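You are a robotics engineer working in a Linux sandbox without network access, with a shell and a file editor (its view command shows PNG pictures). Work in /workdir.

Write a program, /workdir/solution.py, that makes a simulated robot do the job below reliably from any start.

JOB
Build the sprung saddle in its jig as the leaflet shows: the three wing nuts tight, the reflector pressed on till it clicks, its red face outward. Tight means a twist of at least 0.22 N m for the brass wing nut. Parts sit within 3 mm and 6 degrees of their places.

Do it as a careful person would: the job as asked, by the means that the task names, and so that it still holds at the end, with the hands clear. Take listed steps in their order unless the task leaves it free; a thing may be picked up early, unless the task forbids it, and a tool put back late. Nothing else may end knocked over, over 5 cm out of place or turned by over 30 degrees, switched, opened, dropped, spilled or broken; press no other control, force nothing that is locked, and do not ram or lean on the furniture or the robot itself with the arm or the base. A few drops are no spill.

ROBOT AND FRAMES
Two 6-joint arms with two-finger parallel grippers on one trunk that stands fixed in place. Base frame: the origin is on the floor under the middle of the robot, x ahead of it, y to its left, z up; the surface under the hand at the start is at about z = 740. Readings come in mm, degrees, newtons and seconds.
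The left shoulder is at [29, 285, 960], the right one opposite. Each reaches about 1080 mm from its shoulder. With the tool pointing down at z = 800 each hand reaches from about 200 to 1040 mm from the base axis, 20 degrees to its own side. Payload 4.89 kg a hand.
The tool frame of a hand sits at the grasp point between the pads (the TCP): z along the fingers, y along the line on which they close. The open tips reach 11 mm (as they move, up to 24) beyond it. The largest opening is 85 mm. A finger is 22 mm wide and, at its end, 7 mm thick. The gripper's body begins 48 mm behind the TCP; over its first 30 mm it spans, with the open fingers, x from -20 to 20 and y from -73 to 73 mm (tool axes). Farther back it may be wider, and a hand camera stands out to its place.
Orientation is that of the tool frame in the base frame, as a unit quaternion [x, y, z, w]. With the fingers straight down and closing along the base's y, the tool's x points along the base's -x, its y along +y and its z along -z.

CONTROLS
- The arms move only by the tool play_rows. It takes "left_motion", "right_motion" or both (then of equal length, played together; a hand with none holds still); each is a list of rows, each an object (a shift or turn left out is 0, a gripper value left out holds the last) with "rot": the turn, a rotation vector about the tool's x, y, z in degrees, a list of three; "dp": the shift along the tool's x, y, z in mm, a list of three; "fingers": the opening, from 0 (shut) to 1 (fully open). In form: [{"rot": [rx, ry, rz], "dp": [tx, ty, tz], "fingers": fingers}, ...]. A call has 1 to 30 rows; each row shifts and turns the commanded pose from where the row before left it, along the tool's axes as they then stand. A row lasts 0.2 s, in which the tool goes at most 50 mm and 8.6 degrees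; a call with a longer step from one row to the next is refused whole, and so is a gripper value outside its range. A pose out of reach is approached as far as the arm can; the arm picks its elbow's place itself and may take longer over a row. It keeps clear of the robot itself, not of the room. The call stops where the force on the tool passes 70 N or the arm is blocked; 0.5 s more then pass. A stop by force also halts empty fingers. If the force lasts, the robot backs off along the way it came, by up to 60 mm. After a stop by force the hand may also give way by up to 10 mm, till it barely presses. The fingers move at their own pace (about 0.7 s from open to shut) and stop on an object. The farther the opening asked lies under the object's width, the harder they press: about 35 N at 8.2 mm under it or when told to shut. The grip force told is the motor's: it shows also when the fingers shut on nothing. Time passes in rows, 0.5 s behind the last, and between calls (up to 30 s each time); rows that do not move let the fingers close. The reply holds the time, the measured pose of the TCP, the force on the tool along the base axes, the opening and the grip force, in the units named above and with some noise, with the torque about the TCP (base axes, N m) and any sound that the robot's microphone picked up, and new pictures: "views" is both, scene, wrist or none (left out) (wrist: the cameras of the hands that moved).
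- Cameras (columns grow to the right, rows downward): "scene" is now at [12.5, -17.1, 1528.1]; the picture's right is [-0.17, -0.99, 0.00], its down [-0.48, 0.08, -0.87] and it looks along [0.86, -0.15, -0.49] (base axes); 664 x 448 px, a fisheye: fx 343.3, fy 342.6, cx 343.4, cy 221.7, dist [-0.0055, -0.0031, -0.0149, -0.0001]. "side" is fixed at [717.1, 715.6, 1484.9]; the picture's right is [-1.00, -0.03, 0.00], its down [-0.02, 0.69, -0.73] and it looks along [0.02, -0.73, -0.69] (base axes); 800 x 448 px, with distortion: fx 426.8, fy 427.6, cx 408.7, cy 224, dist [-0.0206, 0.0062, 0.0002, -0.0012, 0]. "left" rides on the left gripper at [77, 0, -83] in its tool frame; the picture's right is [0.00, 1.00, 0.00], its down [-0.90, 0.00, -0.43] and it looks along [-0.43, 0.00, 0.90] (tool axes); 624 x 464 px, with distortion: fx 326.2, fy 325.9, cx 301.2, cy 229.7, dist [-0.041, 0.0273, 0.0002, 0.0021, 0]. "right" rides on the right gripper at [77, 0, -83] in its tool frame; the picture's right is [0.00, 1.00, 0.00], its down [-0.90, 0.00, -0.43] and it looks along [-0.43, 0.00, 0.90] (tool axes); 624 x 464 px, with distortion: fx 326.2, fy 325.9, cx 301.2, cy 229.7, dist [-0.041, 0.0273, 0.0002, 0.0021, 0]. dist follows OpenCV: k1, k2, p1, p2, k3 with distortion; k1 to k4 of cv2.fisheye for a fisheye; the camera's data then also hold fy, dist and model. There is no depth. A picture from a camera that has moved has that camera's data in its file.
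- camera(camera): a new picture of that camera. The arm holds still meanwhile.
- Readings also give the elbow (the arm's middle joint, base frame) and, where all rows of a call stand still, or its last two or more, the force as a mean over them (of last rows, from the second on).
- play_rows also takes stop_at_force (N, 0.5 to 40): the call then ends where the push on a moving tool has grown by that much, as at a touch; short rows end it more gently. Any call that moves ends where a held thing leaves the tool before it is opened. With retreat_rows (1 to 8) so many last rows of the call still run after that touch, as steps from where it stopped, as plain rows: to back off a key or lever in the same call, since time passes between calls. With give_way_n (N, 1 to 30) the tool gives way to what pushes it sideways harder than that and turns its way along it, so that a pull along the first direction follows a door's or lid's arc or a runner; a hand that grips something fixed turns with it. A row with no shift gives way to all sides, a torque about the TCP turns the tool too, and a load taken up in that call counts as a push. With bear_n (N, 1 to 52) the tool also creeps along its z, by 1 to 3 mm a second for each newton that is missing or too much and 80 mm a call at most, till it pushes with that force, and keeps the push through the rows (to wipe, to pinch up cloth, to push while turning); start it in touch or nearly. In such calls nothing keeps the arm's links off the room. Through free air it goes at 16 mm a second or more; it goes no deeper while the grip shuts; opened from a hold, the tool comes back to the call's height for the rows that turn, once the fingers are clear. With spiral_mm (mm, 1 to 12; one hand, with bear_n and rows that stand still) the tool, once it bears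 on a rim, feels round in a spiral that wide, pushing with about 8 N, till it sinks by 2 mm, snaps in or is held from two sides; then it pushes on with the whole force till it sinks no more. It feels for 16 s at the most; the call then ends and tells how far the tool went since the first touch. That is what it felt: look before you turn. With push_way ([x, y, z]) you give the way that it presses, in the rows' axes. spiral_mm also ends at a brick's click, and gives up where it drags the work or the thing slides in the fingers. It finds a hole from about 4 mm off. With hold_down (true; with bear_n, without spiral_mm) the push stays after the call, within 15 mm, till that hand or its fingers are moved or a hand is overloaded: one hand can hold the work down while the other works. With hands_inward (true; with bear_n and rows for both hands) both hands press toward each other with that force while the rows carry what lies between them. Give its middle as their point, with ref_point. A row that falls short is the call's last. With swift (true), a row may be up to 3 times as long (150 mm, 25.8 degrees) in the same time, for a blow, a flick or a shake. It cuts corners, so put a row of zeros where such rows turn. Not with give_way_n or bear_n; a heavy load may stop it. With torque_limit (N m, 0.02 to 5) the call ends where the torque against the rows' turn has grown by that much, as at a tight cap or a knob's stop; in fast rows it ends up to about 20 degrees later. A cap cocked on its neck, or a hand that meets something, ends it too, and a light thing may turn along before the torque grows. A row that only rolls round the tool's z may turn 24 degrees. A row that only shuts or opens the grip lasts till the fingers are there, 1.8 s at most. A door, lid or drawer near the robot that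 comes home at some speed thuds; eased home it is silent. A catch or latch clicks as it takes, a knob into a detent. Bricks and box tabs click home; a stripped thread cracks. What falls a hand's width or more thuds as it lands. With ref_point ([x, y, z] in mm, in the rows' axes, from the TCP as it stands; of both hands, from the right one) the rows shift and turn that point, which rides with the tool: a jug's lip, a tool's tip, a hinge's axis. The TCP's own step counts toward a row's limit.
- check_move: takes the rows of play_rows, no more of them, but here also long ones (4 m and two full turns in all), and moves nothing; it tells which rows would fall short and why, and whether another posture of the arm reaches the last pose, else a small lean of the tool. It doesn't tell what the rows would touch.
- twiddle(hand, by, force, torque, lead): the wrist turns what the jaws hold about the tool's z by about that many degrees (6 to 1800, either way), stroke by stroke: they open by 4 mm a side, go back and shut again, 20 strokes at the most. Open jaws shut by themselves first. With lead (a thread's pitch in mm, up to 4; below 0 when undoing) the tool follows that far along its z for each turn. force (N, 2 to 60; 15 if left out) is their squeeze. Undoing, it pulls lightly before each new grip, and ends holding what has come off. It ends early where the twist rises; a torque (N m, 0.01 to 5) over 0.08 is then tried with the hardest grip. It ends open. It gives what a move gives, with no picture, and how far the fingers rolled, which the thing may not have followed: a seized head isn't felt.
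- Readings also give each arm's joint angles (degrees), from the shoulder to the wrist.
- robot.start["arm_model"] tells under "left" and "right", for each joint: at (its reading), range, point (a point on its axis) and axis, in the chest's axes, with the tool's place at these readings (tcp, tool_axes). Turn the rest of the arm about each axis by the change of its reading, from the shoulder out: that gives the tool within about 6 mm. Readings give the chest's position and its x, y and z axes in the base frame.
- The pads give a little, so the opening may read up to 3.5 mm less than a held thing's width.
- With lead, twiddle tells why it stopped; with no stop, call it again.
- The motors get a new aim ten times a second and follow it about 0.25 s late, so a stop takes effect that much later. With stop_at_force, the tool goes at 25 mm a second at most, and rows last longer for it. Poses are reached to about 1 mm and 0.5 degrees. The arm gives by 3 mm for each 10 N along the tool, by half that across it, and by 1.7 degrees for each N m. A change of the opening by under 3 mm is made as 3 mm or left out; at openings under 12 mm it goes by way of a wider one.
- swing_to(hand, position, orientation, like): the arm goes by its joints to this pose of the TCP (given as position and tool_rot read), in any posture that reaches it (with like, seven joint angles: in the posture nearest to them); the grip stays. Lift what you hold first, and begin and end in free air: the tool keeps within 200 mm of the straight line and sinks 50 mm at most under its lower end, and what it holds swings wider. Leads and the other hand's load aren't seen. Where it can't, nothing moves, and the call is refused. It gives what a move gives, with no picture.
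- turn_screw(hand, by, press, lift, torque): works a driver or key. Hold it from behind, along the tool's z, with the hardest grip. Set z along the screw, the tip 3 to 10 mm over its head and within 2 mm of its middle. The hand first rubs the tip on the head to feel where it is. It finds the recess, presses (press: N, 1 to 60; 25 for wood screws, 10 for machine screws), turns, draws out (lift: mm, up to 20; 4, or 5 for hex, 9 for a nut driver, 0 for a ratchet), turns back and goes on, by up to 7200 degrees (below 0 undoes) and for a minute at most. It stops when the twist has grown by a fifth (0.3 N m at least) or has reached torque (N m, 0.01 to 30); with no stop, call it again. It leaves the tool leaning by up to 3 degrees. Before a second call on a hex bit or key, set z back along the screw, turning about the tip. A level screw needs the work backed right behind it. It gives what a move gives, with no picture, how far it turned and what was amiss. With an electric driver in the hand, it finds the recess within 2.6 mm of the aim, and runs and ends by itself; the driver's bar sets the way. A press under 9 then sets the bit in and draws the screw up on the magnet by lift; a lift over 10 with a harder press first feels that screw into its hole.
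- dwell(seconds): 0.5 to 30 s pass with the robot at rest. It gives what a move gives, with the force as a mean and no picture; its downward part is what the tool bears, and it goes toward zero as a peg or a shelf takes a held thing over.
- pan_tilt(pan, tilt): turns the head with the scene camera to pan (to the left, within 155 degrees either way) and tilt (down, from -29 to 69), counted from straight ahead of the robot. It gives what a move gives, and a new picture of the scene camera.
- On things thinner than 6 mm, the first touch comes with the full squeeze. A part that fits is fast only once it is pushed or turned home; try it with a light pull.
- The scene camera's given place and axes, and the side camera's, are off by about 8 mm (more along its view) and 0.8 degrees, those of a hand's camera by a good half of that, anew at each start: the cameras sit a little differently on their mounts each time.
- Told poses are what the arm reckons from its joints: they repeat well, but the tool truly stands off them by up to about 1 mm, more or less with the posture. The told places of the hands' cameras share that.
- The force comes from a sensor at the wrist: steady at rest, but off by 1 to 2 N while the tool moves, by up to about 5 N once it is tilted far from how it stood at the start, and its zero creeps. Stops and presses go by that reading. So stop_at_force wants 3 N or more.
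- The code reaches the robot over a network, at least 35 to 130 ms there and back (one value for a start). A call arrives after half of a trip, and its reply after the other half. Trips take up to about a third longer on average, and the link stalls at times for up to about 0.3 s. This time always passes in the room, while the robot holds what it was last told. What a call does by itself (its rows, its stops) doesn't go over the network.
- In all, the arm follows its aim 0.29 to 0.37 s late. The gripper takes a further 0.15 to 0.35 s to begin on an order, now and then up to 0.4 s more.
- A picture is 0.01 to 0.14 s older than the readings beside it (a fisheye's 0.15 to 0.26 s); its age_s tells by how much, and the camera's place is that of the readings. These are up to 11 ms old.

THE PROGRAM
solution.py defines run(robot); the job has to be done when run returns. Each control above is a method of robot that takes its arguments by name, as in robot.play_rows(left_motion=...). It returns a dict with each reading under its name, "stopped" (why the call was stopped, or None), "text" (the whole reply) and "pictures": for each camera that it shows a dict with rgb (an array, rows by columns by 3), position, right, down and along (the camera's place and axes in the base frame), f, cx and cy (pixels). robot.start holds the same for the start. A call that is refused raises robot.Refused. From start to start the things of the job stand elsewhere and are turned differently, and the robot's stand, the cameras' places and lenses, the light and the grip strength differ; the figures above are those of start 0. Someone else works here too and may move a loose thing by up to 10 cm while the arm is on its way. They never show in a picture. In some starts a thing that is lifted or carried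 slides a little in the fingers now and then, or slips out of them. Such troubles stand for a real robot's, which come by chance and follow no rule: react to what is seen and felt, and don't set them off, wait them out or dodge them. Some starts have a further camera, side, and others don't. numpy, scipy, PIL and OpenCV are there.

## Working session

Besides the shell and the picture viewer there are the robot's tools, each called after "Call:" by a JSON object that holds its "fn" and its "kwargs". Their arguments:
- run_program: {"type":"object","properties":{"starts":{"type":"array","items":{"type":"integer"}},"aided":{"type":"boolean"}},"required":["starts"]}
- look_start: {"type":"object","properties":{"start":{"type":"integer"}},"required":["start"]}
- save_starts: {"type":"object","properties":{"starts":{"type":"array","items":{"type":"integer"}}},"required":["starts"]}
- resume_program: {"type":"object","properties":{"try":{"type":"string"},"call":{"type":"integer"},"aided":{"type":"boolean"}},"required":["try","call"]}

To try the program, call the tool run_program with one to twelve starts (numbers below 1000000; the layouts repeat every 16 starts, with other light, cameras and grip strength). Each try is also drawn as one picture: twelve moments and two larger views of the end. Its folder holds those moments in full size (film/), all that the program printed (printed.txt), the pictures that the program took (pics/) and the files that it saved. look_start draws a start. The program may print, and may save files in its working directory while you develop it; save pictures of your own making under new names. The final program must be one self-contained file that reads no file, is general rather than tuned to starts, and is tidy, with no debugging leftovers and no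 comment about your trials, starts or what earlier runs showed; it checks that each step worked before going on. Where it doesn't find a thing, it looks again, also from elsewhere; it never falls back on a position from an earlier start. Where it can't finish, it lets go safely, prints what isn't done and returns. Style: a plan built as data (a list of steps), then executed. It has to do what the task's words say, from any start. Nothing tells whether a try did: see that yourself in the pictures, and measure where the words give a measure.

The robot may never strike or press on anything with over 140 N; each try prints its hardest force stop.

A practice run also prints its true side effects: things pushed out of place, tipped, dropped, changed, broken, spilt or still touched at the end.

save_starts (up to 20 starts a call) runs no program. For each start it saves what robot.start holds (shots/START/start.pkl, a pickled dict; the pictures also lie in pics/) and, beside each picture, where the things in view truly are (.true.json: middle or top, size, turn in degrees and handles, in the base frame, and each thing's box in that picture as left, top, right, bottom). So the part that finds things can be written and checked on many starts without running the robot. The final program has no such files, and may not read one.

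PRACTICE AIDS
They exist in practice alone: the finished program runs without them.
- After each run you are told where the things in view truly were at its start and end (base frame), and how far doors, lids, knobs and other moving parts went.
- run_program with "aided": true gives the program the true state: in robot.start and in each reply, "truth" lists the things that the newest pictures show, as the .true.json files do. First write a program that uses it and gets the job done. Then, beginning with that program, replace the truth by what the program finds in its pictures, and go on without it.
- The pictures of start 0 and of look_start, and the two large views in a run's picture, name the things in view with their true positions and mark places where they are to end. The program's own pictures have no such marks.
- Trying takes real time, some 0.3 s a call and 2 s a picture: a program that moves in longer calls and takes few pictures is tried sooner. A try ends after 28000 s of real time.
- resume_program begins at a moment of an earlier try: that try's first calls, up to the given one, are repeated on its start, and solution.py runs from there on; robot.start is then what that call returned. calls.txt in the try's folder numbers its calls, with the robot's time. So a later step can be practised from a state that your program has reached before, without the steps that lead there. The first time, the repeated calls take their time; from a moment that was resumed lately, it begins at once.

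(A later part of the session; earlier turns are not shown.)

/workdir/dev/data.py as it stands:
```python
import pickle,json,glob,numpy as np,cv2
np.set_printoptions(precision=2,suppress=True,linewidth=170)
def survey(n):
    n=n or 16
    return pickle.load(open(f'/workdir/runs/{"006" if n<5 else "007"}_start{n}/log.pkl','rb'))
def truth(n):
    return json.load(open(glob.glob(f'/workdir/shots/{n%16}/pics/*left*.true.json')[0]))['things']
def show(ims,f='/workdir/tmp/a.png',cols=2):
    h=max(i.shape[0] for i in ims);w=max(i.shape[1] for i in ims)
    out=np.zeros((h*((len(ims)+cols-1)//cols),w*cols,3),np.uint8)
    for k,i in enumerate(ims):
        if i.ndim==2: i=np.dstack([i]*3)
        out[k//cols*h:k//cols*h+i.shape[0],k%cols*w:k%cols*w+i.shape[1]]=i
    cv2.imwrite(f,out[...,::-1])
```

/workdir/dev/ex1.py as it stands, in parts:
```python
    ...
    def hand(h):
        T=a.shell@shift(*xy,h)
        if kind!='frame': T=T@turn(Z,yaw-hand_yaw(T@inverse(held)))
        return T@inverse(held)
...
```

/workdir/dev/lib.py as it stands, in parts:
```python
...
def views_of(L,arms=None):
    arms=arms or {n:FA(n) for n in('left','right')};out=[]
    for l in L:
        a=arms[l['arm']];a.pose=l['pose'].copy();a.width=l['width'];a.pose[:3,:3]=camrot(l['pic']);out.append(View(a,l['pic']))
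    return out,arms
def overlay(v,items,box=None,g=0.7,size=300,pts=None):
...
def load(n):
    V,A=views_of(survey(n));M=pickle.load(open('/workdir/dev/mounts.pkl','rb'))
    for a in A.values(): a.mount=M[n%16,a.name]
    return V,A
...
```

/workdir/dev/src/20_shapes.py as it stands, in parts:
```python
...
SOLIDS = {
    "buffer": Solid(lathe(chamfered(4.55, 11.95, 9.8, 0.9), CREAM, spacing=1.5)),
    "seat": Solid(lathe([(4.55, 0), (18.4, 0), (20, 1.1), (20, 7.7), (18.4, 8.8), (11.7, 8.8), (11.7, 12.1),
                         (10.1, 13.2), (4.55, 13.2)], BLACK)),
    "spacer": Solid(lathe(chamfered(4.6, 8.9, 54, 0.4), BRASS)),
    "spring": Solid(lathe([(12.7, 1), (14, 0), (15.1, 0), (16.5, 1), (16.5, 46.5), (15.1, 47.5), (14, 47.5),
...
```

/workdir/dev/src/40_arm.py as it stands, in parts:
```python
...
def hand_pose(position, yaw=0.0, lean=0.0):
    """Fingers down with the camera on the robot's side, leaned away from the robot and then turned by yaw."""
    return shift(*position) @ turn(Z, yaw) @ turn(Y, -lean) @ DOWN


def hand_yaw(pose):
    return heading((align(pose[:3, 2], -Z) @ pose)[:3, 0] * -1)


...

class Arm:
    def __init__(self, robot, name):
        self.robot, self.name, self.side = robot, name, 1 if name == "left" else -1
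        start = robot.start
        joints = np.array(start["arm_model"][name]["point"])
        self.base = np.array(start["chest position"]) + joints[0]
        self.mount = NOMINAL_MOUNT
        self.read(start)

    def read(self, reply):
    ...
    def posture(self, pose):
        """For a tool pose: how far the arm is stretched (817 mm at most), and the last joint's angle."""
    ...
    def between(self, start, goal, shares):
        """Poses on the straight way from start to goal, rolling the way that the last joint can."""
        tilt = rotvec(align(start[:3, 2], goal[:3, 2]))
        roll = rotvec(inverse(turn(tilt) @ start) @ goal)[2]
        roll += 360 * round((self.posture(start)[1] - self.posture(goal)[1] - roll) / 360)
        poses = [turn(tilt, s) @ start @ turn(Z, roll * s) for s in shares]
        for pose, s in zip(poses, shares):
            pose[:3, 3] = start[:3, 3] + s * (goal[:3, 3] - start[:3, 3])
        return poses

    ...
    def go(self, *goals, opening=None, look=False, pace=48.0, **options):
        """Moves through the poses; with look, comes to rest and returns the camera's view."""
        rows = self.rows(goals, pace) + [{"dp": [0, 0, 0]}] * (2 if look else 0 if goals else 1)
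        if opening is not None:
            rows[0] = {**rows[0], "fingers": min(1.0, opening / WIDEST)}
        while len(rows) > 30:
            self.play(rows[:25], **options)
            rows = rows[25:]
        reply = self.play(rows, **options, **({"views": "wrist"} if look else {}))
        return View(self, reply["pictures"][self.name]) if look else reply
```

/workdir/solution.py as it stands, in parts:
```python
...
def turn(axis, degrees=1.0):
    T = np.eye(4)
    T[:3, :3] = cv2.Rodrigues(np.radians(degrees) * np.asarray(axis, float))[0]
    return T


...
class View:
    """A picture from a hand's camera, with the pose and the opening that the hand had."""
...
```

Call:
{"fn": "run_program", "kwargs": {"starts": [18], "aided": true}}

```text
start 18: the program ran to its end; ended at 389 s after 189 calls; force stops 0; side effects: none; picture: runs/008_start18/film.png
truly, at the start (base frame, mm): rubber spring seat middle [578.0, -284.0, 746.0], turned 91.0 degrees; coil spring middle [855.0, -243.0, 773.0], turned 23.0 degrees; spring cup middle [954.0, -31.0, 755.0], turned -29.0 degrees; rubber spring seat middle [772.0, -493.0, 746.0], turned -105.0 degrees; coil spring middle [792.0, -430.0, 773.0], turned 179.0 degrees; spring cup middle [806.0, -312.0, 755.0], turned -177.0 degrees; cream rubber buffer middle [710.0, 136.0, 754.0], turned -55.0 degrees; cream rubber buffer middle [629.0, 302.0, 745.0], turned 125.0 degrees; cream rubber buffer middle [760.0, 161.0, 754.0], turned -172.0 degrees; cream rubber buffer middle [780.0, 204.0, 754.0], turned -169.0 degrees; brass nose spacer middle [802.0, 346.0, 776.0], turned -86.0 degrees; black saddle frame middle [902.0, 229.0, 766.0], turned -90.0 degrees; seat post middle [735.0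, 305.0, 801.0], turned -90.0 degrees; red post collar middle [625.0, 162.0, 747.0], turned -32.0 degrees; brass wing nut middle [718.0, -389.0, 760.0], turned 33.0 degrees; brass wing nut middle [884.0, -404.0, 760.0], turned 106.0 degrees
truly, at the end (base frame, mm): rubber spring seat middle [578.0, -284.0, 746.0], turned 91.0 degrees; coil spring middle [855.0, -243.0, 773.0], turned 23.0 degrees; spring cup middle [954.0, -31.0, 755.0], turned -29.0 degrees; rubber spring seat middle [866.0, -287.0, 755.0], turned -16.0 degrees; coil spring middle [792.0, -430.0, 773.0], turned 179.0 degrees; spring cup middle [806.0, -312.0, 755.0], turned -177.0 degrees; cream rubber buffer middle [710.0, 136.0, 754.0], turned -55.0 degrees; cream rubber buffer middle [629.0, 302.0, 745.0], turned 125.0 degrees; cream rubber buffer middle [760.0, 161.0, 755.0], turned -172.0 degrees; cream rubber buffer middle [780.0, 204.0, 754.0], turned -169.0 degrees; brass nose spacer middle [802.0, 346.0, 776.0], turned -86.0 degrees; black saddle frame middle [834.0, 137.0, 772.0], turned -13.0 degrees; seat post middle [735.0, 305.0, 801.0], turned -90.0 degrees; red post collar middle [625.0, 162.0, 747.0], turned -32.0 degrees; brass wing nut middle [718.0, -389.0, 760.0], turned 33.0 degrees; brass wing nut middle [884.0, -404.0, 760.0], turned 106.0 degrees
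]
  down t 294.7 p [ 841.7  310.4 1034. ] F [-1.3  0.4 -1.3] w 0.0 32.5 stop None [ 261.31  164.1     8.43  -18.74  -24.5  -171.52]
  open t 296.1 p [ 841.8  310.5 1033.7] F [-1.1  0.5 -0.9] w 10.0 0.0 stop None 
  seated [ 0.04  0.01 -0.84] 0.04
buffer seen [ 0.59  0.44 -0.  ] 0.33
  at t 300.1 p [ 841.   311.6 1077.8] F [-0.9  1.1 -1.3] w 48.0 0.0 stop None [  80.41  150.16  302.11  -19.81  -34.59 -168.94]
  shut t 301.9 p [ 841.   311.7 1077.8] F [-0.8  0.9 -1.3] w 0.0 31.5 stop None [  80.41  150.26  302.11  -19.81  -34.59 -168.94]
  inhand [ 0.1   0.57  0.    0.01  0.02 -0.02] 0.14
  shell [0.6  1.76 0.06] 0.62
  above t 307.3 p [ 835.3  321.9 1104.2] F [-0.9  0.8 -1.5] w 0.0 31.9 stop None [ 146.89  568.43  -68.61   -0.88   -1.4  -171.72]
  again t 308.2 p [ 835.2  320.9 1104.1] F [-0.8  0.9 -1.1] w 0.0 31.1 stop None [ 146.79  567.43  -68.71   -0.88   -1.4  -171.72]
  down t 335.8 p [ 660.1  489.8 1105.1] F [ 0.1  1.9 -2.5] w 0.0 31.7 stop stopped in row 21 (left hand): the arm was blocked (forearm on something outside); the commanded pose is now the measured one [ -28.3   736.31  -44.71  -30.    -26.07 -136.  ]
time_s: 335.8
left_position: [660.1, 489.8, 1105.1]
left_tool_rot: [0.824, 0.336, -0.245, 0.385]
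left_wrist_force: [0.1, 1.9, -2.5]
left_ft_torque: [-0.47, 0.01, 0.05]
left_width: 0.0
left_grip_force: 31.7
left_joint angles: [-33.8, 29.8, 0.0, 62.2, 47.8, 54.3, 175.6]
left_elbow: [239.0, 532.1, 1329.0]
right_position: [844.4, -208.6, 1087.1]
right_tool_rot: [0.948, 0.11, -0.019, 0.297]
right_wrist
  open t 337.2 p [ 659.7  489.4 1105.1] F [-0.1  1.6 -2.2] w 10.0 0.0 stop None 
  seated [ 0.07 -0.04  4.36] 0.3
buffer seen [0. 0. 0.] 0.0
  at t 342.0 p [ 659.8  488.6 1112.6] F [-0.1  1.7 -2.2] w 48.0 0.0 stop None [-120.2   284.6   336.91  -36.67  -58.22 -123.17]
  shut t 343.9 p [ 660.   488.8 1111.4] F [ 0.1  1.5 -2.5] w 0.0 33.6 stop None [-120.    284.8   335.71  -36.98  -57.93 -123.2 ]
  inhand [0. 0. 0. 0. 0. 0.] 0.0
  shell [-1.9  -0.23 -0.  ] 0.48
  above t 348.8 p [ 663.5  475.7 1244.4] F [-0.1  1.9 -2.4] w 0.0 33.6 stop None [ -98.25  869.74   37.87   -0.41   -0.75 -136.06]
  again t 349.7 p [ 663.6  473.4 1244.5] F [-0.1  1.5 -2.3] w 0.0 33.3 stop None [ -98.15  867.44   37.97   -0.41   -0.75 -136.06]
  down t 384.4 p [ 333.4  414.  1276.9] F [ 4.5  1.5 -3. ] w 0.0 34.2 stop None [-428.34  808.02   93.37  -26.07  -18.71  -89.07]
  open t 385.7 p [ 333.4  414.  1277. ] F [ 4.5  1.3 -3. ] w 10.0 0.1 stop None 
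  seated [0. 0. 0.] 0.0
```

```bash
cd /workdir; head -c 3500 runs/008_start18/printed.txt; head -20 runs/008_start18/calls.txt | cut -c1-250
```

```text
left cal 0.7330448347728323 0.7099971088408228 [-0.04 -0.01 -0.01 -0.05 -0.08 -0.04] [829.94 -45.71 748.88] [ 0.08 -0.04 90.01]
buffer seen [0. 0. 0.] 0.0
  at t 16.5 p [811.5 -36.4 918.2] F [-0.4 -0.2  0.1] w 48.4 0.0 stop None [ 101.5  -172.4   143.51    0.16    1.26  153.17]
  shut t 18.4 p [811.5 -36.5 918.3] F [-0.3  0.1  0.1] w 0.0 33.6 stop None [ 101.5  -172.5   143.61    0.16    1.26  153.17]
  inhand [1.05 0.16 0.13 0.   0.19 0.  ] 0.1
  shell [-0.07  0.44 -0.38] 0.82
  above t 23.0 p [ 810.7  -33.1 1006.6] F [ 0.   0.2 -0.3] w 0.0 33.2 stop None [ 148.65 -181.66   -6.59   -0.88    0.58  153.18]
  again t 23.9 p [ 810.5  -32.1 1006.2] F [ 0.5  0.5 -0.3] w 0.0 34.1 stop None [ 148.45 -180.66   -6.99   -0.88    0.58  153.18]
  down t 39.0 p [ 847.8   52.7 1000.6] F [-0.2  0.3 -1. ] w 0.0 34.0 stop None [185.75 -95.88   5.41   5.78  13.41 161.95]
  open t 40.4 p [ 847.7   52.8 1000.9] F [-0.4  0.2 -0.8] w 10.0 0.1 stop None 
  seated [ 0.    0.06 -0.18] 0.11
right cal 0.785900968365214 0.5847746603220252 [ 0.04 -0.01  0.05 -0.02  0.19 -0.03] [829.58 -45.95 749.23] [ 0.12  0.19 90.  ]
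seat seen [0. 0. 0.] 0.0
  at t 58.6 p [807.9 -41.8 918.6] F [ 0.5 -0.3  0.1] w 64.4 0.1 stop None [ 229.9   242.21  155.09    0.     -0.84 -166.9 ]
  shut t 60.4 p [807.8 -41.9 918.7] F [ 0.3 -0.2 -0.1] w 0.0 34.0 stop None [ 229.8   242.11  155.19    0.     -0.84 -166.79]
  inhand [0. 0. 0. 0. 0. 0.] 0.0
  shell [-0.38  0.16 -0.41] 0.86
  above t 64.1 p [ 805.6  -41.9 1046.1] F [ 0.2  0.  -0.1] w 0.0 33.9 stop None [ 299.56  248.87   21.16    0.24   -0.76 -166.78]
  again t 65.1 p [ 804.5  -40.6 1045.8] F [0.5 0.  0. ] w 0.0 33.6 stop None [ 298.46  250.17   20.86    0.08   -0.93 -166.78]
  down t 75.4 p [ 769.6   -8.3 1042.3] F [ 0.  -0.4  0.1] w 0.0 34.3 stop stopped in row 2 (right hand): the force on the tool changed by as much as was asked (hand on the other arm); the commanded pose now lies on the row's line, as far along as the tool got [ 263.61  282.48   35.36    0.05   -5.37 -162.77]
time_s: 75.4
left_position: [846.1, 55.0, 1020.9]
left_tool_rot: [0.984, -0.151, -0.03, 0.095]
left_wrist_force: [-0.3, 0.2, -0.7]
left_ft_torque: [-0.05, -0.03, -0.01]
left_width: 20.0
left_grip_force: 0.0
left_joint angles: [12.9, 67.7, 0.0, 1.2, 66.2, 78.9, 175.2]
left_elbow: [442.0, 326.0, 1121.2]
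right_position: [769.6, -8.3, 1042.3]
right_tool_rot: [0.988, 0.149, 0.002, 0.037]
right_wrist_fo
  spiral t 82.8 p [ 772.1  -11.5 1010.6] F [ 0.8 -0.6  1.8] w 0.0 34.3 stop stopped in row 3 (right hand): it sank and bears again, or is held from two sides; the commanded pose is now the measured one [ 266.11  279.28    3.66   12.74    0.4  -164.88]
time_s: 82.8
left_position: [846.7, 54.2, 1020.1]
left_tool_rot: [0.984, -0.153, -0.027, 0.089]
left_wrist_force: [-1.2, 0.7, -2.7]
left_mean force: [-0.17, 0.75, -3.91]
left_ft_torque: [-0.08, -0.16, -0.01]
left_width: 20.0
left_grip_force: 0.0
left_joint angles: [13.1, 67.5, 0.0, 1.7, 66.9, 79.5, 175.2]
left_elbow: [441.1, 324.1, 1121.8]
right_position: [772.1, -11.5, 1010.6]
right_tool_rot: [0.989, 0.127, 0.078, 0.002]
right_wrist_force: [0.8, -0.6, 1.8]
right_mean force: [0.02, -0.7, 3.45]
r
  down2 t 83.8 p [ 771.3   -9.7 1010.3] F [ 1.6 -2.6  2.3] w 0.0 33.6 stop None [  -0.8     1.8     3.36   12.63    0.07 -163.26]
  open t 85.1 p [ 771.3   -9.8 1010.1] F [-1.5 -2.2  1.9] w 10.0 0.0 stop None 
  seated [-0.06 -0.06  0.71] 0.11
seat seen [ 0.23 -0.41  0.19] 0.73
  at t 92.6 p [ 772.8 -493.2  764.7] F [ 0.2 -0.1  1 2.0 s play_rows
2 4.3 s play_rows
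3 6.1 s play_rows
4 8.9 s play_rows
5 12.0 s play_rows
6 13.0 s play_rows
7 15.5 s play_rows
8 16.5 s play_rows
9 18.4 s play_rows
10 19.4 s play_rows
11 21.0 s play_rows
12 22.0 s play_rows
13 23.0 s play_rows
14 23.9 s play_rows
15 29.7 s play_rows
16 35.5 s play_rows
17 39.0 s play_rows
18 40.4 s play_rows
19 42.0 s play_rows
20 43.0 s play_rows
```

```bash
cd /workdir && python - <<'EOF'
p='/workdir/dev/src/40_arm.py';s=open(p).read()
exec(open('/workdir/dev/lib.py').read())
class Rb: start=pickle.load(open('shots/0/start.pkl','rb'))
for n in('left','right'):
    a=Arm(Rb,n);print(a.posture(a.pose),a.posture(a.pose@turn(Z,10)),a.posture(hand_pose(a.pose[:3,3],10)),hand_yaw(hand_pose((1,1,1),33,20)))
s=s.replace("round((self.posture(start)[1] - self.posture(goal)[1] - roll) / 360)","round((self.posture(goal)[1] - self.posture(start)[1] - roll) / 360)")
s=s.replace('''        return View(self, reply''','''        if goals and not reply["stopped"] and np.linalg.norm((self.pose - goals[-1])[:3, 3]) > 8:
            raise Trouble(f"the {self.name} hand did not get where it was sent")
        return View(self, reply''').replace('''class Arm:''','''class Trouble(Exception):
    """A step did not work."""


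class Arm:''')
open(p,'w').write(s)
EOF
sed -i 's/^    a.go(g);say(a,.at.,g);a.go(opening=0);say(a,.shut.,g)$/&;assert a.width>10/' dev/ex1.py
cat dev/src/*.py dev/ex1.py > solution.py; python -c "import solution"
```

```text
(np.float64(605.9195816309644), np.float64(-13.054451779049488)) (np.float64(605.9195816309644), np.float64(-3.054451779049489)) (np.float64(606.0444574940905), np.float64(-22.988042877940366)) 33.00000000000001
(np.float64(590.6766619621269), np.float64(-1.958781757560117)) (np.float64(590.6766619621269), np.float64(8.041218242439882)) (np.float64(590.9173551248263), np.float64(-11.915512105386046)) 33.00000000000001
```

Call:
{"fn": "run_program", "kwargs": {"starts": [18], "aided": true}}

```text
start 18: the program crashed; ended at 191 s after 79 calls; force stops 0; side effects: none; picture: runs/009_start18/film.png
truly, at the start (base frame, mm): rubber spring seat middle [578.0, -284.0, 746.0], turned 91.0 degrees; coil spring middle [855.0, -243.0, 773.0], turned 23.0 degrees; spring cup middle [954.0, -31.0, 755.0], turned -29.0 degrees; rubber spring seat middle [772.0, -493.0, 746.0], turned -105.0 degrees; coil spring middle [792.0, -430.0, 773.0], turned 179.0 degrees; spring cup middle [806.0, -312.0, 755.0], turned -177.0 degrees; cream rubber buffer middle [710.0, 136.0, 754.0], turned -55.0 degrees; cream rubber buffer middle [629.0, 302.0, 745.0], turned 125.0 degrees; cream rubber buffer middle [760.0, 161.0, 754.0], turned -172.0 degrees; cream rubber buffer middle [780.0, 204.0, 754.0], turned -169.0 degrees; brass nose spacer middle [802.0, 346.0, 776.0], turned -86.0 degrees; black saddle frame middle [902.0, 229.0, 766.0], turned -90.0 degrees; seat post middle [735.0, 305.0, 801.0], turned -90.0 degrees; red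 post collar middle [625.0, 162.0, 747.0], turned -32.0 degrees; brass wing nut middle [718.0, -389.0, 760.0], turned 33.0 degrees; brass wing nut middle [884.0, -404.0, 760.0], turned 106.0 degrees
truly, at the end (base frame, mm): rubber spring seat middle [786.0, -109.0, 758.0], turned 90.0 degrees; coil spring middle [786.0, -109.0, 784.0], turned 21.0 degrees; spring cup middle [954.0, -31.0, 755.0], turned -29.0 degrees; rubber spring seat middle [876.0, -109.0, 758.0], turned 165.0 degrees; coil spring middle [876.0, -109.0, 784.0], turned 179.0 degrees; spring cup middle [806.0, -312.0, 755.0], turned -177.0 degrees; cream rubber buffer middle [831.0, 39.0, 757.0], turned -57.0 degrees; cream rubber buffer middle [629.0, 302.0, 745.0], turned 125.0 degrees; cream rubber buffer middle [760.0, 161.0, 754.0], turned -172.0 degrees; cream rubber buffer middle [780.0, 204.0, 754.0], turned -169.0 degrees; brass nose spacer middle [831.0, 39.0, 789.0], turned -82.0 degrees; black saddle frame middle [902.0, 229.0, 766.0], turned -90.0 degrees; seat post middle [735.0, 305.0, 801.0], turned -90.0 degrees; red post collar middle [625.0, 162.0, 747.0], turned -32.0 degrees; brass wing nut middle [718.0, -389.0, 760.0], turned 33.0 degrees; brass wing nut middle [884.0, -404.0, 760.0], turned 106.0 degrees
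 0.51
  at t 150.8 p [ 855.  -242.4  799. ] F [ 0.  -0.1  0.2] w 56.8 0.1 stop None [ 0.03  0.78  0.35 -0.23  0.23  0.11]
  shut t 153.0 p [ 854.9 -242.4  799.1] F [-0.2  0.1  3. ] w 33.6 40.8 stop None [-0.07  0.78  0.45 -0.34  0.11  0.11]
  inhand [-0.21  0.85  0.08 -0.01 -2.17  0.07] 0.49
  shell [ 0.27 -0.97  0.08] 0.6
  above t 157.5 p [ 786.9 -108.7  895.5] F [ 0.8 -0.1 -0.4] w 33.6 41.3 stop None [ 0.18  0.32  0.28  0.06 -0.07  0.23]
  again t 158.8 p [ 787.1 -109.4  894.9] F [ 0.1 -0.3 -0.6] w 33.6 40.9 stop None [ 0.38 -0.38 -0.32 -0.18 -0.07 -0.22]
  down t 165.0 p [ 786.1 -109.3  817.1] F [ 0.1  0.2 -0.3] w 33.6 41.3 stop None [-0.29 -0.32  1.88  0.28  0.04 -0.23]
  open t 166.3 p [ 786.  -109.4  816. ] F [0.1 0.  0.2] w 43.6 0.1 stop None 
  seated [-0.14  0.12 -2.04] 0.47
spring seen [-1.18  0.46  0.05] 0.49
  at t 171.8 p [ 791.1 -429.4  798.8] F [ 0.2 -0.2  0.3] w 56.8 0.0 stop None [ 0.28  0.14  0.1  -0.23 -0.23 -0.11]
  shut t 173.6 p [ 791.1 -429.5  798.8] F [ 0.4 -0.3  0.6] w 34.0 41.6 stop None [ 0.28  0.04  0.1  -0.23 -0.34 -0.11]
  inhand [-0.99  0.02  0.38  0.15 -2.23  0.06] 0.46
  shell [-0.05  0.18 -0.04] 0.69
  above t 179.1 p [ 876.7 -108.9  895.1] F [ 0.5  0.2 -1. ] w 34.0 41.7 stop None [ 0.46  0.04  0.32 -0.28 -0.33 -0.11]
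  again t 180.4 p [ 876.3 -108.8  895.1] F [ 0.5  0.  -0.9] w 34.0 42.1 stop None [0.06 0.14 0.32 0.19 0.01 0.34]
  down t 186.6 p [ 875.8 -109.1  813.7] F [ 0.1 -0.4 -0.4] w 34.0 41.9 stop None [-0.13 -0.2  -1.08  0.18  0.01 -0.24]
  open t 187.9 p [ 875.8 -109.1  813.7] F [ 0.2 -0.3  0.2] w 44.0 0.0 stop None 
  seated [-0.17 -0.17 -2.1 ] 0.54
Traceback (most recent call last):
  File "solution.py", line 587, in run
    try: main(robot)
         ~~~~^^^^^^^
  File "solution.py", line 602, in main
    put(R,'cup',pick(R,'cup',tr['cup'][0],0,3,38),'rear left',55.4,35,placed)
                ~~~~^^^^^^^^^^^^^^^^^^^^^^^^^^^^^
  File "solution.py", line 556, in pick
    v=lg('pre',a.go(up,hi,shift(0,0,60)@g,opening=width+24,look=True),kind=kind,guess=pose)
               ~~~~^^^^^^^^^^^^^^^^^^^^^^^^^^^^^^^^^^^^^^^^^^^^^^^^^^
  File "solution.py", line 529, in go
    raise Trouble(f"the {self.name} hand did not get where it was sent")
<run_path>.Trouble: the right hand did not get where it was sent
```

```bash
cd /workdir; head -52 runs/009_start18/printed.txt | cut -c1-200; cat > /tmp/t.py <<'EOF'
exec(open('/workdir/dev/lib.py').read())
class Rb: start=pickle.load(open('shots/2/start.pkl','rb'))
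a=Arm(Rb,'right')
for z in (775,830,900): print(a.posture(hand_pose((954,-31,z))),a.posture(hand_pose((954,-31,z),0,10)),a.posture(hand_pose((876,-109,900))))
L=pickle.load(open('runs/009_start18/log.pkl','rb'))
show([l['pic']['rgb'] for l in L if l['tag'] in('hold','after')][:12],cols=3)
EOF
python /tmp/t.py
```

```text
left cal 0.7258078699224336 0.7205682842002095 [-0.06  0.   -0.01 -0.03 -0.12 -0.01] [829.84 -45.75 749.06] [ 0.17 -0.03 90.04]
buffer seen [-0.27  0.07 -0.07] 0.55
  at t 18.9 p [710.1 135.8 774.5] F [-0.1  0.3  0.4] w 48.4 0.0 stop None [ 0.37 -0.27 -0.12 -0.   -0.23  0.23]
  shut t 21.1 p [710.1 135.8 774.2] F [-0.1 -0.2  0.2] w 19.6 41.6 stop None [ 0.37 -0.27 -0.42 -0.   -0.23  0.23]
  inhand [-0.97 -0.23 -0.09  0.   -0.62 -0.  ] 0.31
  shell [ 0.16  0.08 -0.08] 0.78
  above t 26.0 p [829.6  40.6 870.3] F [0.6 0.2 0. ] w 19.6 41.7 stop None [-0.14  0.38  0.45 -0.26  0.09 -0.23]
  again t 27.3 p [830.2  40.2 869.5] F [0.3 0.  0.3] w 19.6 41.3 stop None [ 0.46 -0.02 -0.35  0.2   0.2   0.23]
  down t 28.8 p [830.1  39.9 864.9] F [1.1 0.  1.6] w 19.6 42.1 stop stopped in row 4 (left hand): the force on the tool changed by as much as was asked; the commanded pose now lies on the row's line,
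time_s: 28.8
left_position: [830.1, 39.9, 864.9]
left_tool_rot: [-0.002, 1.0, 0.003, -0.006]
left_wrist_force: [1.1, 0.0, 1.6]
left_ft_torque: [-0.02, 0.07, 0.01]
left_width: 19.6
left_grip_force: 42.1
left_joint angles: [17.3, 59.4, 0.0, 40.7, 99.2, 90.2, 17.5]
left_elbow: [406.8, 303.9, 1177.0]
right_position: [560.1, -449.6, 960.1]
right_tool_rot: [0.0, 1.0, 0.0, 0.0]
right_wrist_force: [0.5, -
  spiral t 36.9 p [829.6  39.6 793.9] F [-0.3 -0.1  1. ] w 24.0 40.8 stop stopped in row 3 (left hand): it sank and bears again, or is held from two sides; the commanded pose is now the measured one [
time_s: 36.9
left_position: [829.6, 39.6, 793.9]
left_tool_rot: [-0.002, 1.0, 0.004, -0.004]
left_wrist_force: [-0.3, -0.1, 1.0]
left_mean force: [0.24, 0.22, 1.4]
left_ft_torque: [-0.02, 0.02, -0.01]
left_width: 24.0
left_grip_force: 40.8
left_joint angles: [17.4, 62.5, 0.0, 45.3, 107.3, 90.2, 17.6]
left_elbow: [418.0, 300.9, 1156.1]
right_position: [560.1, -449.5, 960.2]
right_tool_rot: [0.0, 1.0, 0.0, 0.0]
right_wrist_force: [0.3, -0.5, -0.3]
right_mean force: [0.32, -0.37, -0.25]
right_ft_to
  down2 t 41.6 p [829.8  39.7 851.2] F [-0.1  0.2 -0.6] w 24.0 41.2 stop None [ 0.2   0.1  -0.65 -0.26 -0.14  0.23]
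  open t 43.0 p [829.8  39.7 851.2] F [ 0.   0.1 -0.5] w 33.6 0.1 stop None 
  seated [-0.35 -0.3  -2.63] 0.7
right cal 0.7929549870989072 0.6368771070198663 [ 0.05 -0.01  0.05 -0.02  0.21 -0.03] [829.13 -46.05 749.52] [ 0.21  0.17 90.17]
seat seen [-0.53  0.31  0.2 ] 0.8
  at t 65.0 p [ 577.4 -283.8  763.5] F [ 0.1 -0.3  0.3] w 64.4 0.0 stop None [-0.07 -0.1  -0.21 -0.34  0.    0.34]
  shut t 67.4 p [ 577.3 -283.6  763.5] F [ 0.3 -0.2  0.2] w 33.2 36.9 stop None [-0.17  0.1  -0.21 -0.34 -0.11  0.34]
  inhand [-0.32  0.6   0.11  0.01  0.79 -0.01] 0.26
  shell [ 0.43 -0.14  0.04] 0.77
  above t 72.7 p [ 784.  -109.9  869. ] F [ 0.4 -0.1  0.2] w 33.2 36.8 stop None [-0.51 -1.02 -0.32 -0.15 -0.01 -0.23]
  again t 74.0 p [ 784.7 -108.7  869.2] F [ 0.3 -0.5  0. ] w 33.2 36.7 stop None [ 0.19  0.18 -0.12 -0.15 -0.01  0.34]
  down t 75.6 p [ 784.9 -108.3  863.2] F [ 0.1 -0.5  0.7] w 33.2 37.1 stop stopped in row 5 (right hand): the force on the tool changed by as much as was asked; the commanded pose now lies on the row'
time_s: 75.6
left_position: [561.2, 450.2, 959.9]
left_tool_rot: [0.003, 1.0, -0.001, 0.001]
(np.float64(867.6663536624476), np.float64(15.681824467260794)) (np.float64(829.247185112935), np.float64(16.148626096237685)) (np.float64(784.393104219906), np.float64(12.110661120837603))
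(np.float64(872.999943458124), np.float64(15.681824467260794)) (np.float64(833.4840811776692), np.float64(16.148626096237685)) (np.float64(784.393104219906), np.float64(12.110661120837603))
(np.float64(884.7004585043956), np.float64(15.681824467260794)) (np.float64(844.0449321929392), np.float64(16.148626096237685)) (np.float64(784.393104219906), np.float64(12.110661120837603))
```

View /workdir/tmp/a.png

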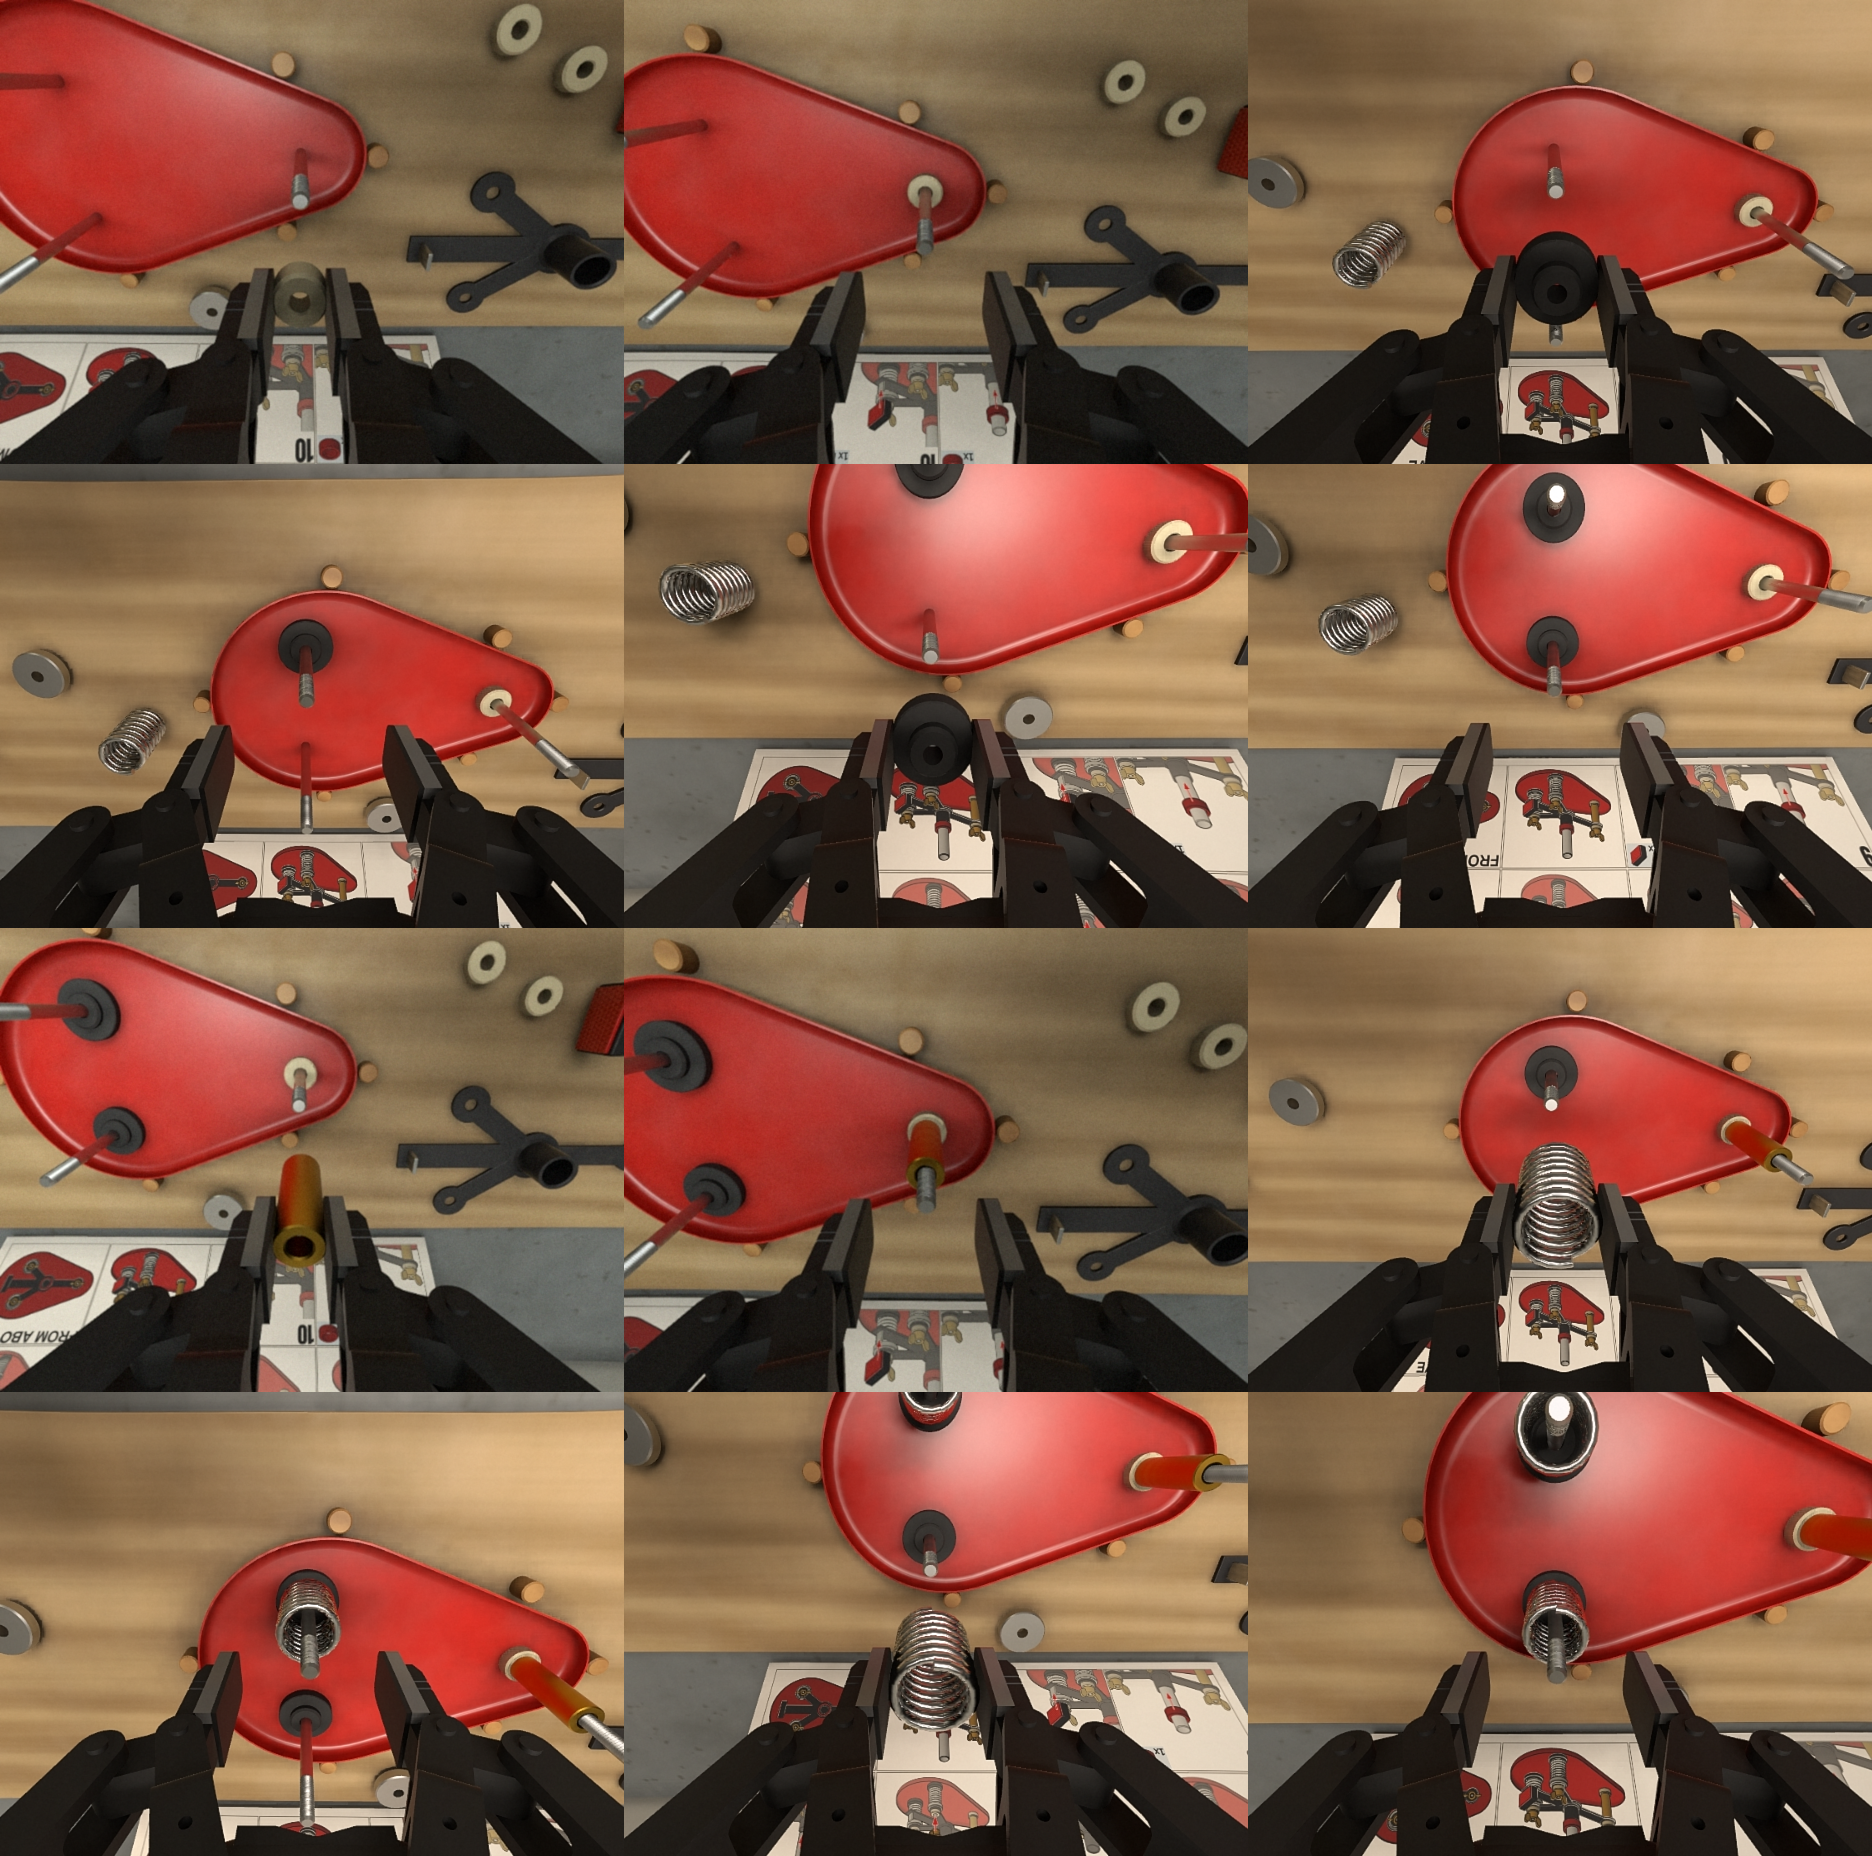

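```bash
cd /workdir && grep -v '^left_\|^right_\|^time_s' runs/009_start18/printed.txt | sed -n '16,52p' | cut -c1-170; cat > /tmp/t.py <<'EOF'
exec(open('/workdir/dev/lib.py').read())
L=pickle.load(open('runs/009_start18/log.pkl','rb'))
ims=[]
for l in L:
    if l['tag']=='hold':
        V,A=views_of([l]);v=V[0];v.arm.mount=l['mount']
        ims.append(overlay(v,[(SOLIDS[l['kind']],v.hand@l['held'])],size=450,g=0.5))
show(ims,cols=3)
EOF
python /tmp/t.py
```

```text
  at t 65.0 p [ 577.4 -283.8  763.5] F [ 0.1 -0.3  0.3] w 64.4 0.0 stop None [-0.07 -0.1  -0.21 -0.34  0.    0.34]
  shut t 67.4 p [ 577.3 -283.6  763.5] F [ 0.3 -0.2  0.2] w 33.2 36.9 stop None [-0.17  0.1  -0.21 -0.34 -0.11  0.34]
  inhand [-0.32  0.6   0.11  0.01  0.79 -0.01] 0.26
  shell [ 0.43 -0.14  0.04] 0.77
  above t 72.7 p [ 784.  -109.9  869. ] F [ 0.4 -0.1  0.2] w 33.2 36.8 stop None [-0.51 -1.02 -0.32 -0.15 -0.01 -0.23]
  again t 74.0 p [ 784.7 -108.7  869.2] F [ 0.3 -0.5  0. ] w 33.2 36.7 stop None [ 0.19  0.18 -0.12 -0.15 -0.01  0.34]
  down t 75.6 p [ 784.9 -108.3  863.2] F [ 0.1 -0.5  0.7] w 33.2 37.1 stop stopped in row 5 (right hand): the force on the tool changed by as much as was asked; the comma
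  spiral t 83.7 p [ 785.4 -107.9  793.7] F [-0.1  0.4  1.1] w 40.0 42.0 stop stopped in row 3 (right hand): it sank and bears again, or is held from two sides; the comman
rig
  down2 t 88.4 p [ 785.3 -107.6  851.3] F [ 0.2 -0.1 -0.2] w 40.0 42.3 stop None [-0.1   0.3  -0.02  0.08 -0.12 -0.11]
  open t 89.8 p [ 785.3 -107.7  851.3] F [ 0.1  0.  -0.1] w 49.6 0.1 stop None 
  seated [ 0.09  0.05 -1.39] 0.7
seat seen [ 0.34 -0.3   0.21] 0.72
  at t 96.3 p [ 771.8 -493.3  764.1] F [0.  0.1 0.5] w 63.6 0.0 stop None [-0.54 -0.01  0.38 -0.08 -0.08  0.08]
  shut t 97.9 p [ 771.7 -493.3  764.4] F [-0.3  0.3  1.4] w 31.6 41.8 stop None [-0.64 -0.01  0.68 -0.08 -0.24  0.08]
  inhand [ 0.14 -0.3   0.14  0.03  0.36 -0.  ] 0.27
  shell [ 0.32  0.18 -0.1 ] 0.78
  above t 104.0 p [ 874.6 -107.6  869.5] F [0.4 0.  0. ] w 31.6 41.9 stop None [-0.98 -0.69 -0.27 -0.05  0.18  0.  ]
  again t 105.3 p [ 876.2 -106.7  869.7] F [ 0.2 -0.1 -0.1] w 31.6 41.6 stop None [ 0.62  0.21 -0.07  0.07  0.18  0.  ]
  down t 106.8 p [ 875.9 -107.   865.6] F [-0.5 -1.2  0.2] w 31.6 42.2 stop stopped in row 4 (right hand): the force on the tool changed by as much as was asked; the comm
  spiral t 114.3 p [ 875.3 -109.6  864.6] F [-0.2  0.7  0.7] w 31.6 42.1 stop stopped in row 3 (right hand): it sank and bears again, or is held from two sides; the comma
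  down2 t 115.5 p [ 875.6 -109.4  864.4] F [0.9 0.2 0.8] w 31.6 42.0 stop stopped in row 3 (right hand): the force on the tool changed by as much as was asked; the comman
  open t 116.8 p [ 875.6 -109.4  864.4] F [0.3 0.2 0.2] w 41.6 0.0 stop None 
  seated [ 0.2  -1.38 -0.4 ] 0.68
spacer seen [-0.21  0.42 -0.01] 0.75
  at t 125.6 p [802.2 346.  809.7] F [ 0.3  1.1 -0.1] w 43.6 0.2 stop None [ 0.41 -0.42  0.36 -0.46 -0.23 -0.23]
  shut t 127.1 p [802.5 346.  809.5] F [ 0.2  0.7 -0.2] w 18.0 41.6 stop None [ 0.71 -0.42  0.16 -0.34 -0.23 -0.23]
  inhand [-0.6  -0.42  0.02 -0.14 -0.33  0.01] 0.74
  shell [ 1.25 -0.79 -0.09] 0.7
  above t 132.4 p [831.7  39.4 904.8] F [ 0.9  0.3 -0.7] w 18.0 41.7 stop None [-0.04 -0.14 -0.41  0.07 -0.42  0.34]
  again t 133.8 p [831.5  39.2 905.3] F [ 0.5 -0.2 -0.8] w 18.0 41.8 stop None [-0.24 -0.34  0.09  0.07  0.26 -0.23]
  down t 139.9 p [831.8  38.8 827.4] F [ 0.1  0.2 -0.7] w 18.0 41.8 stop None [ 0.16 -0.91  1.19  0.07  0.15  0.34]
  open t 141.3 p [831.9  38.7 827.5] F [ 0.   0.2 -0.1] w 28.0 0.0 stop None 
  seated [-0.2  -0.76 -0.4 ] 0.63
spring seen [-0.03 -0.18 -0.01] 0.51
  at t 150.8 p [ 855.  -242.4  799. ] F [ 0.  -0.1  0.2] w 56.8 0.1 stop None [ 0.03  0.78  0.35 -0.23  0.23  0.11]
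  shut t 153.0 p [ 854.9 -242.4  799.1] F [-0.2  0.1  3. ] w 33.6 40.8 stop None [-0.07  0.78  0.45 -0.34  0.11  0.11]
```

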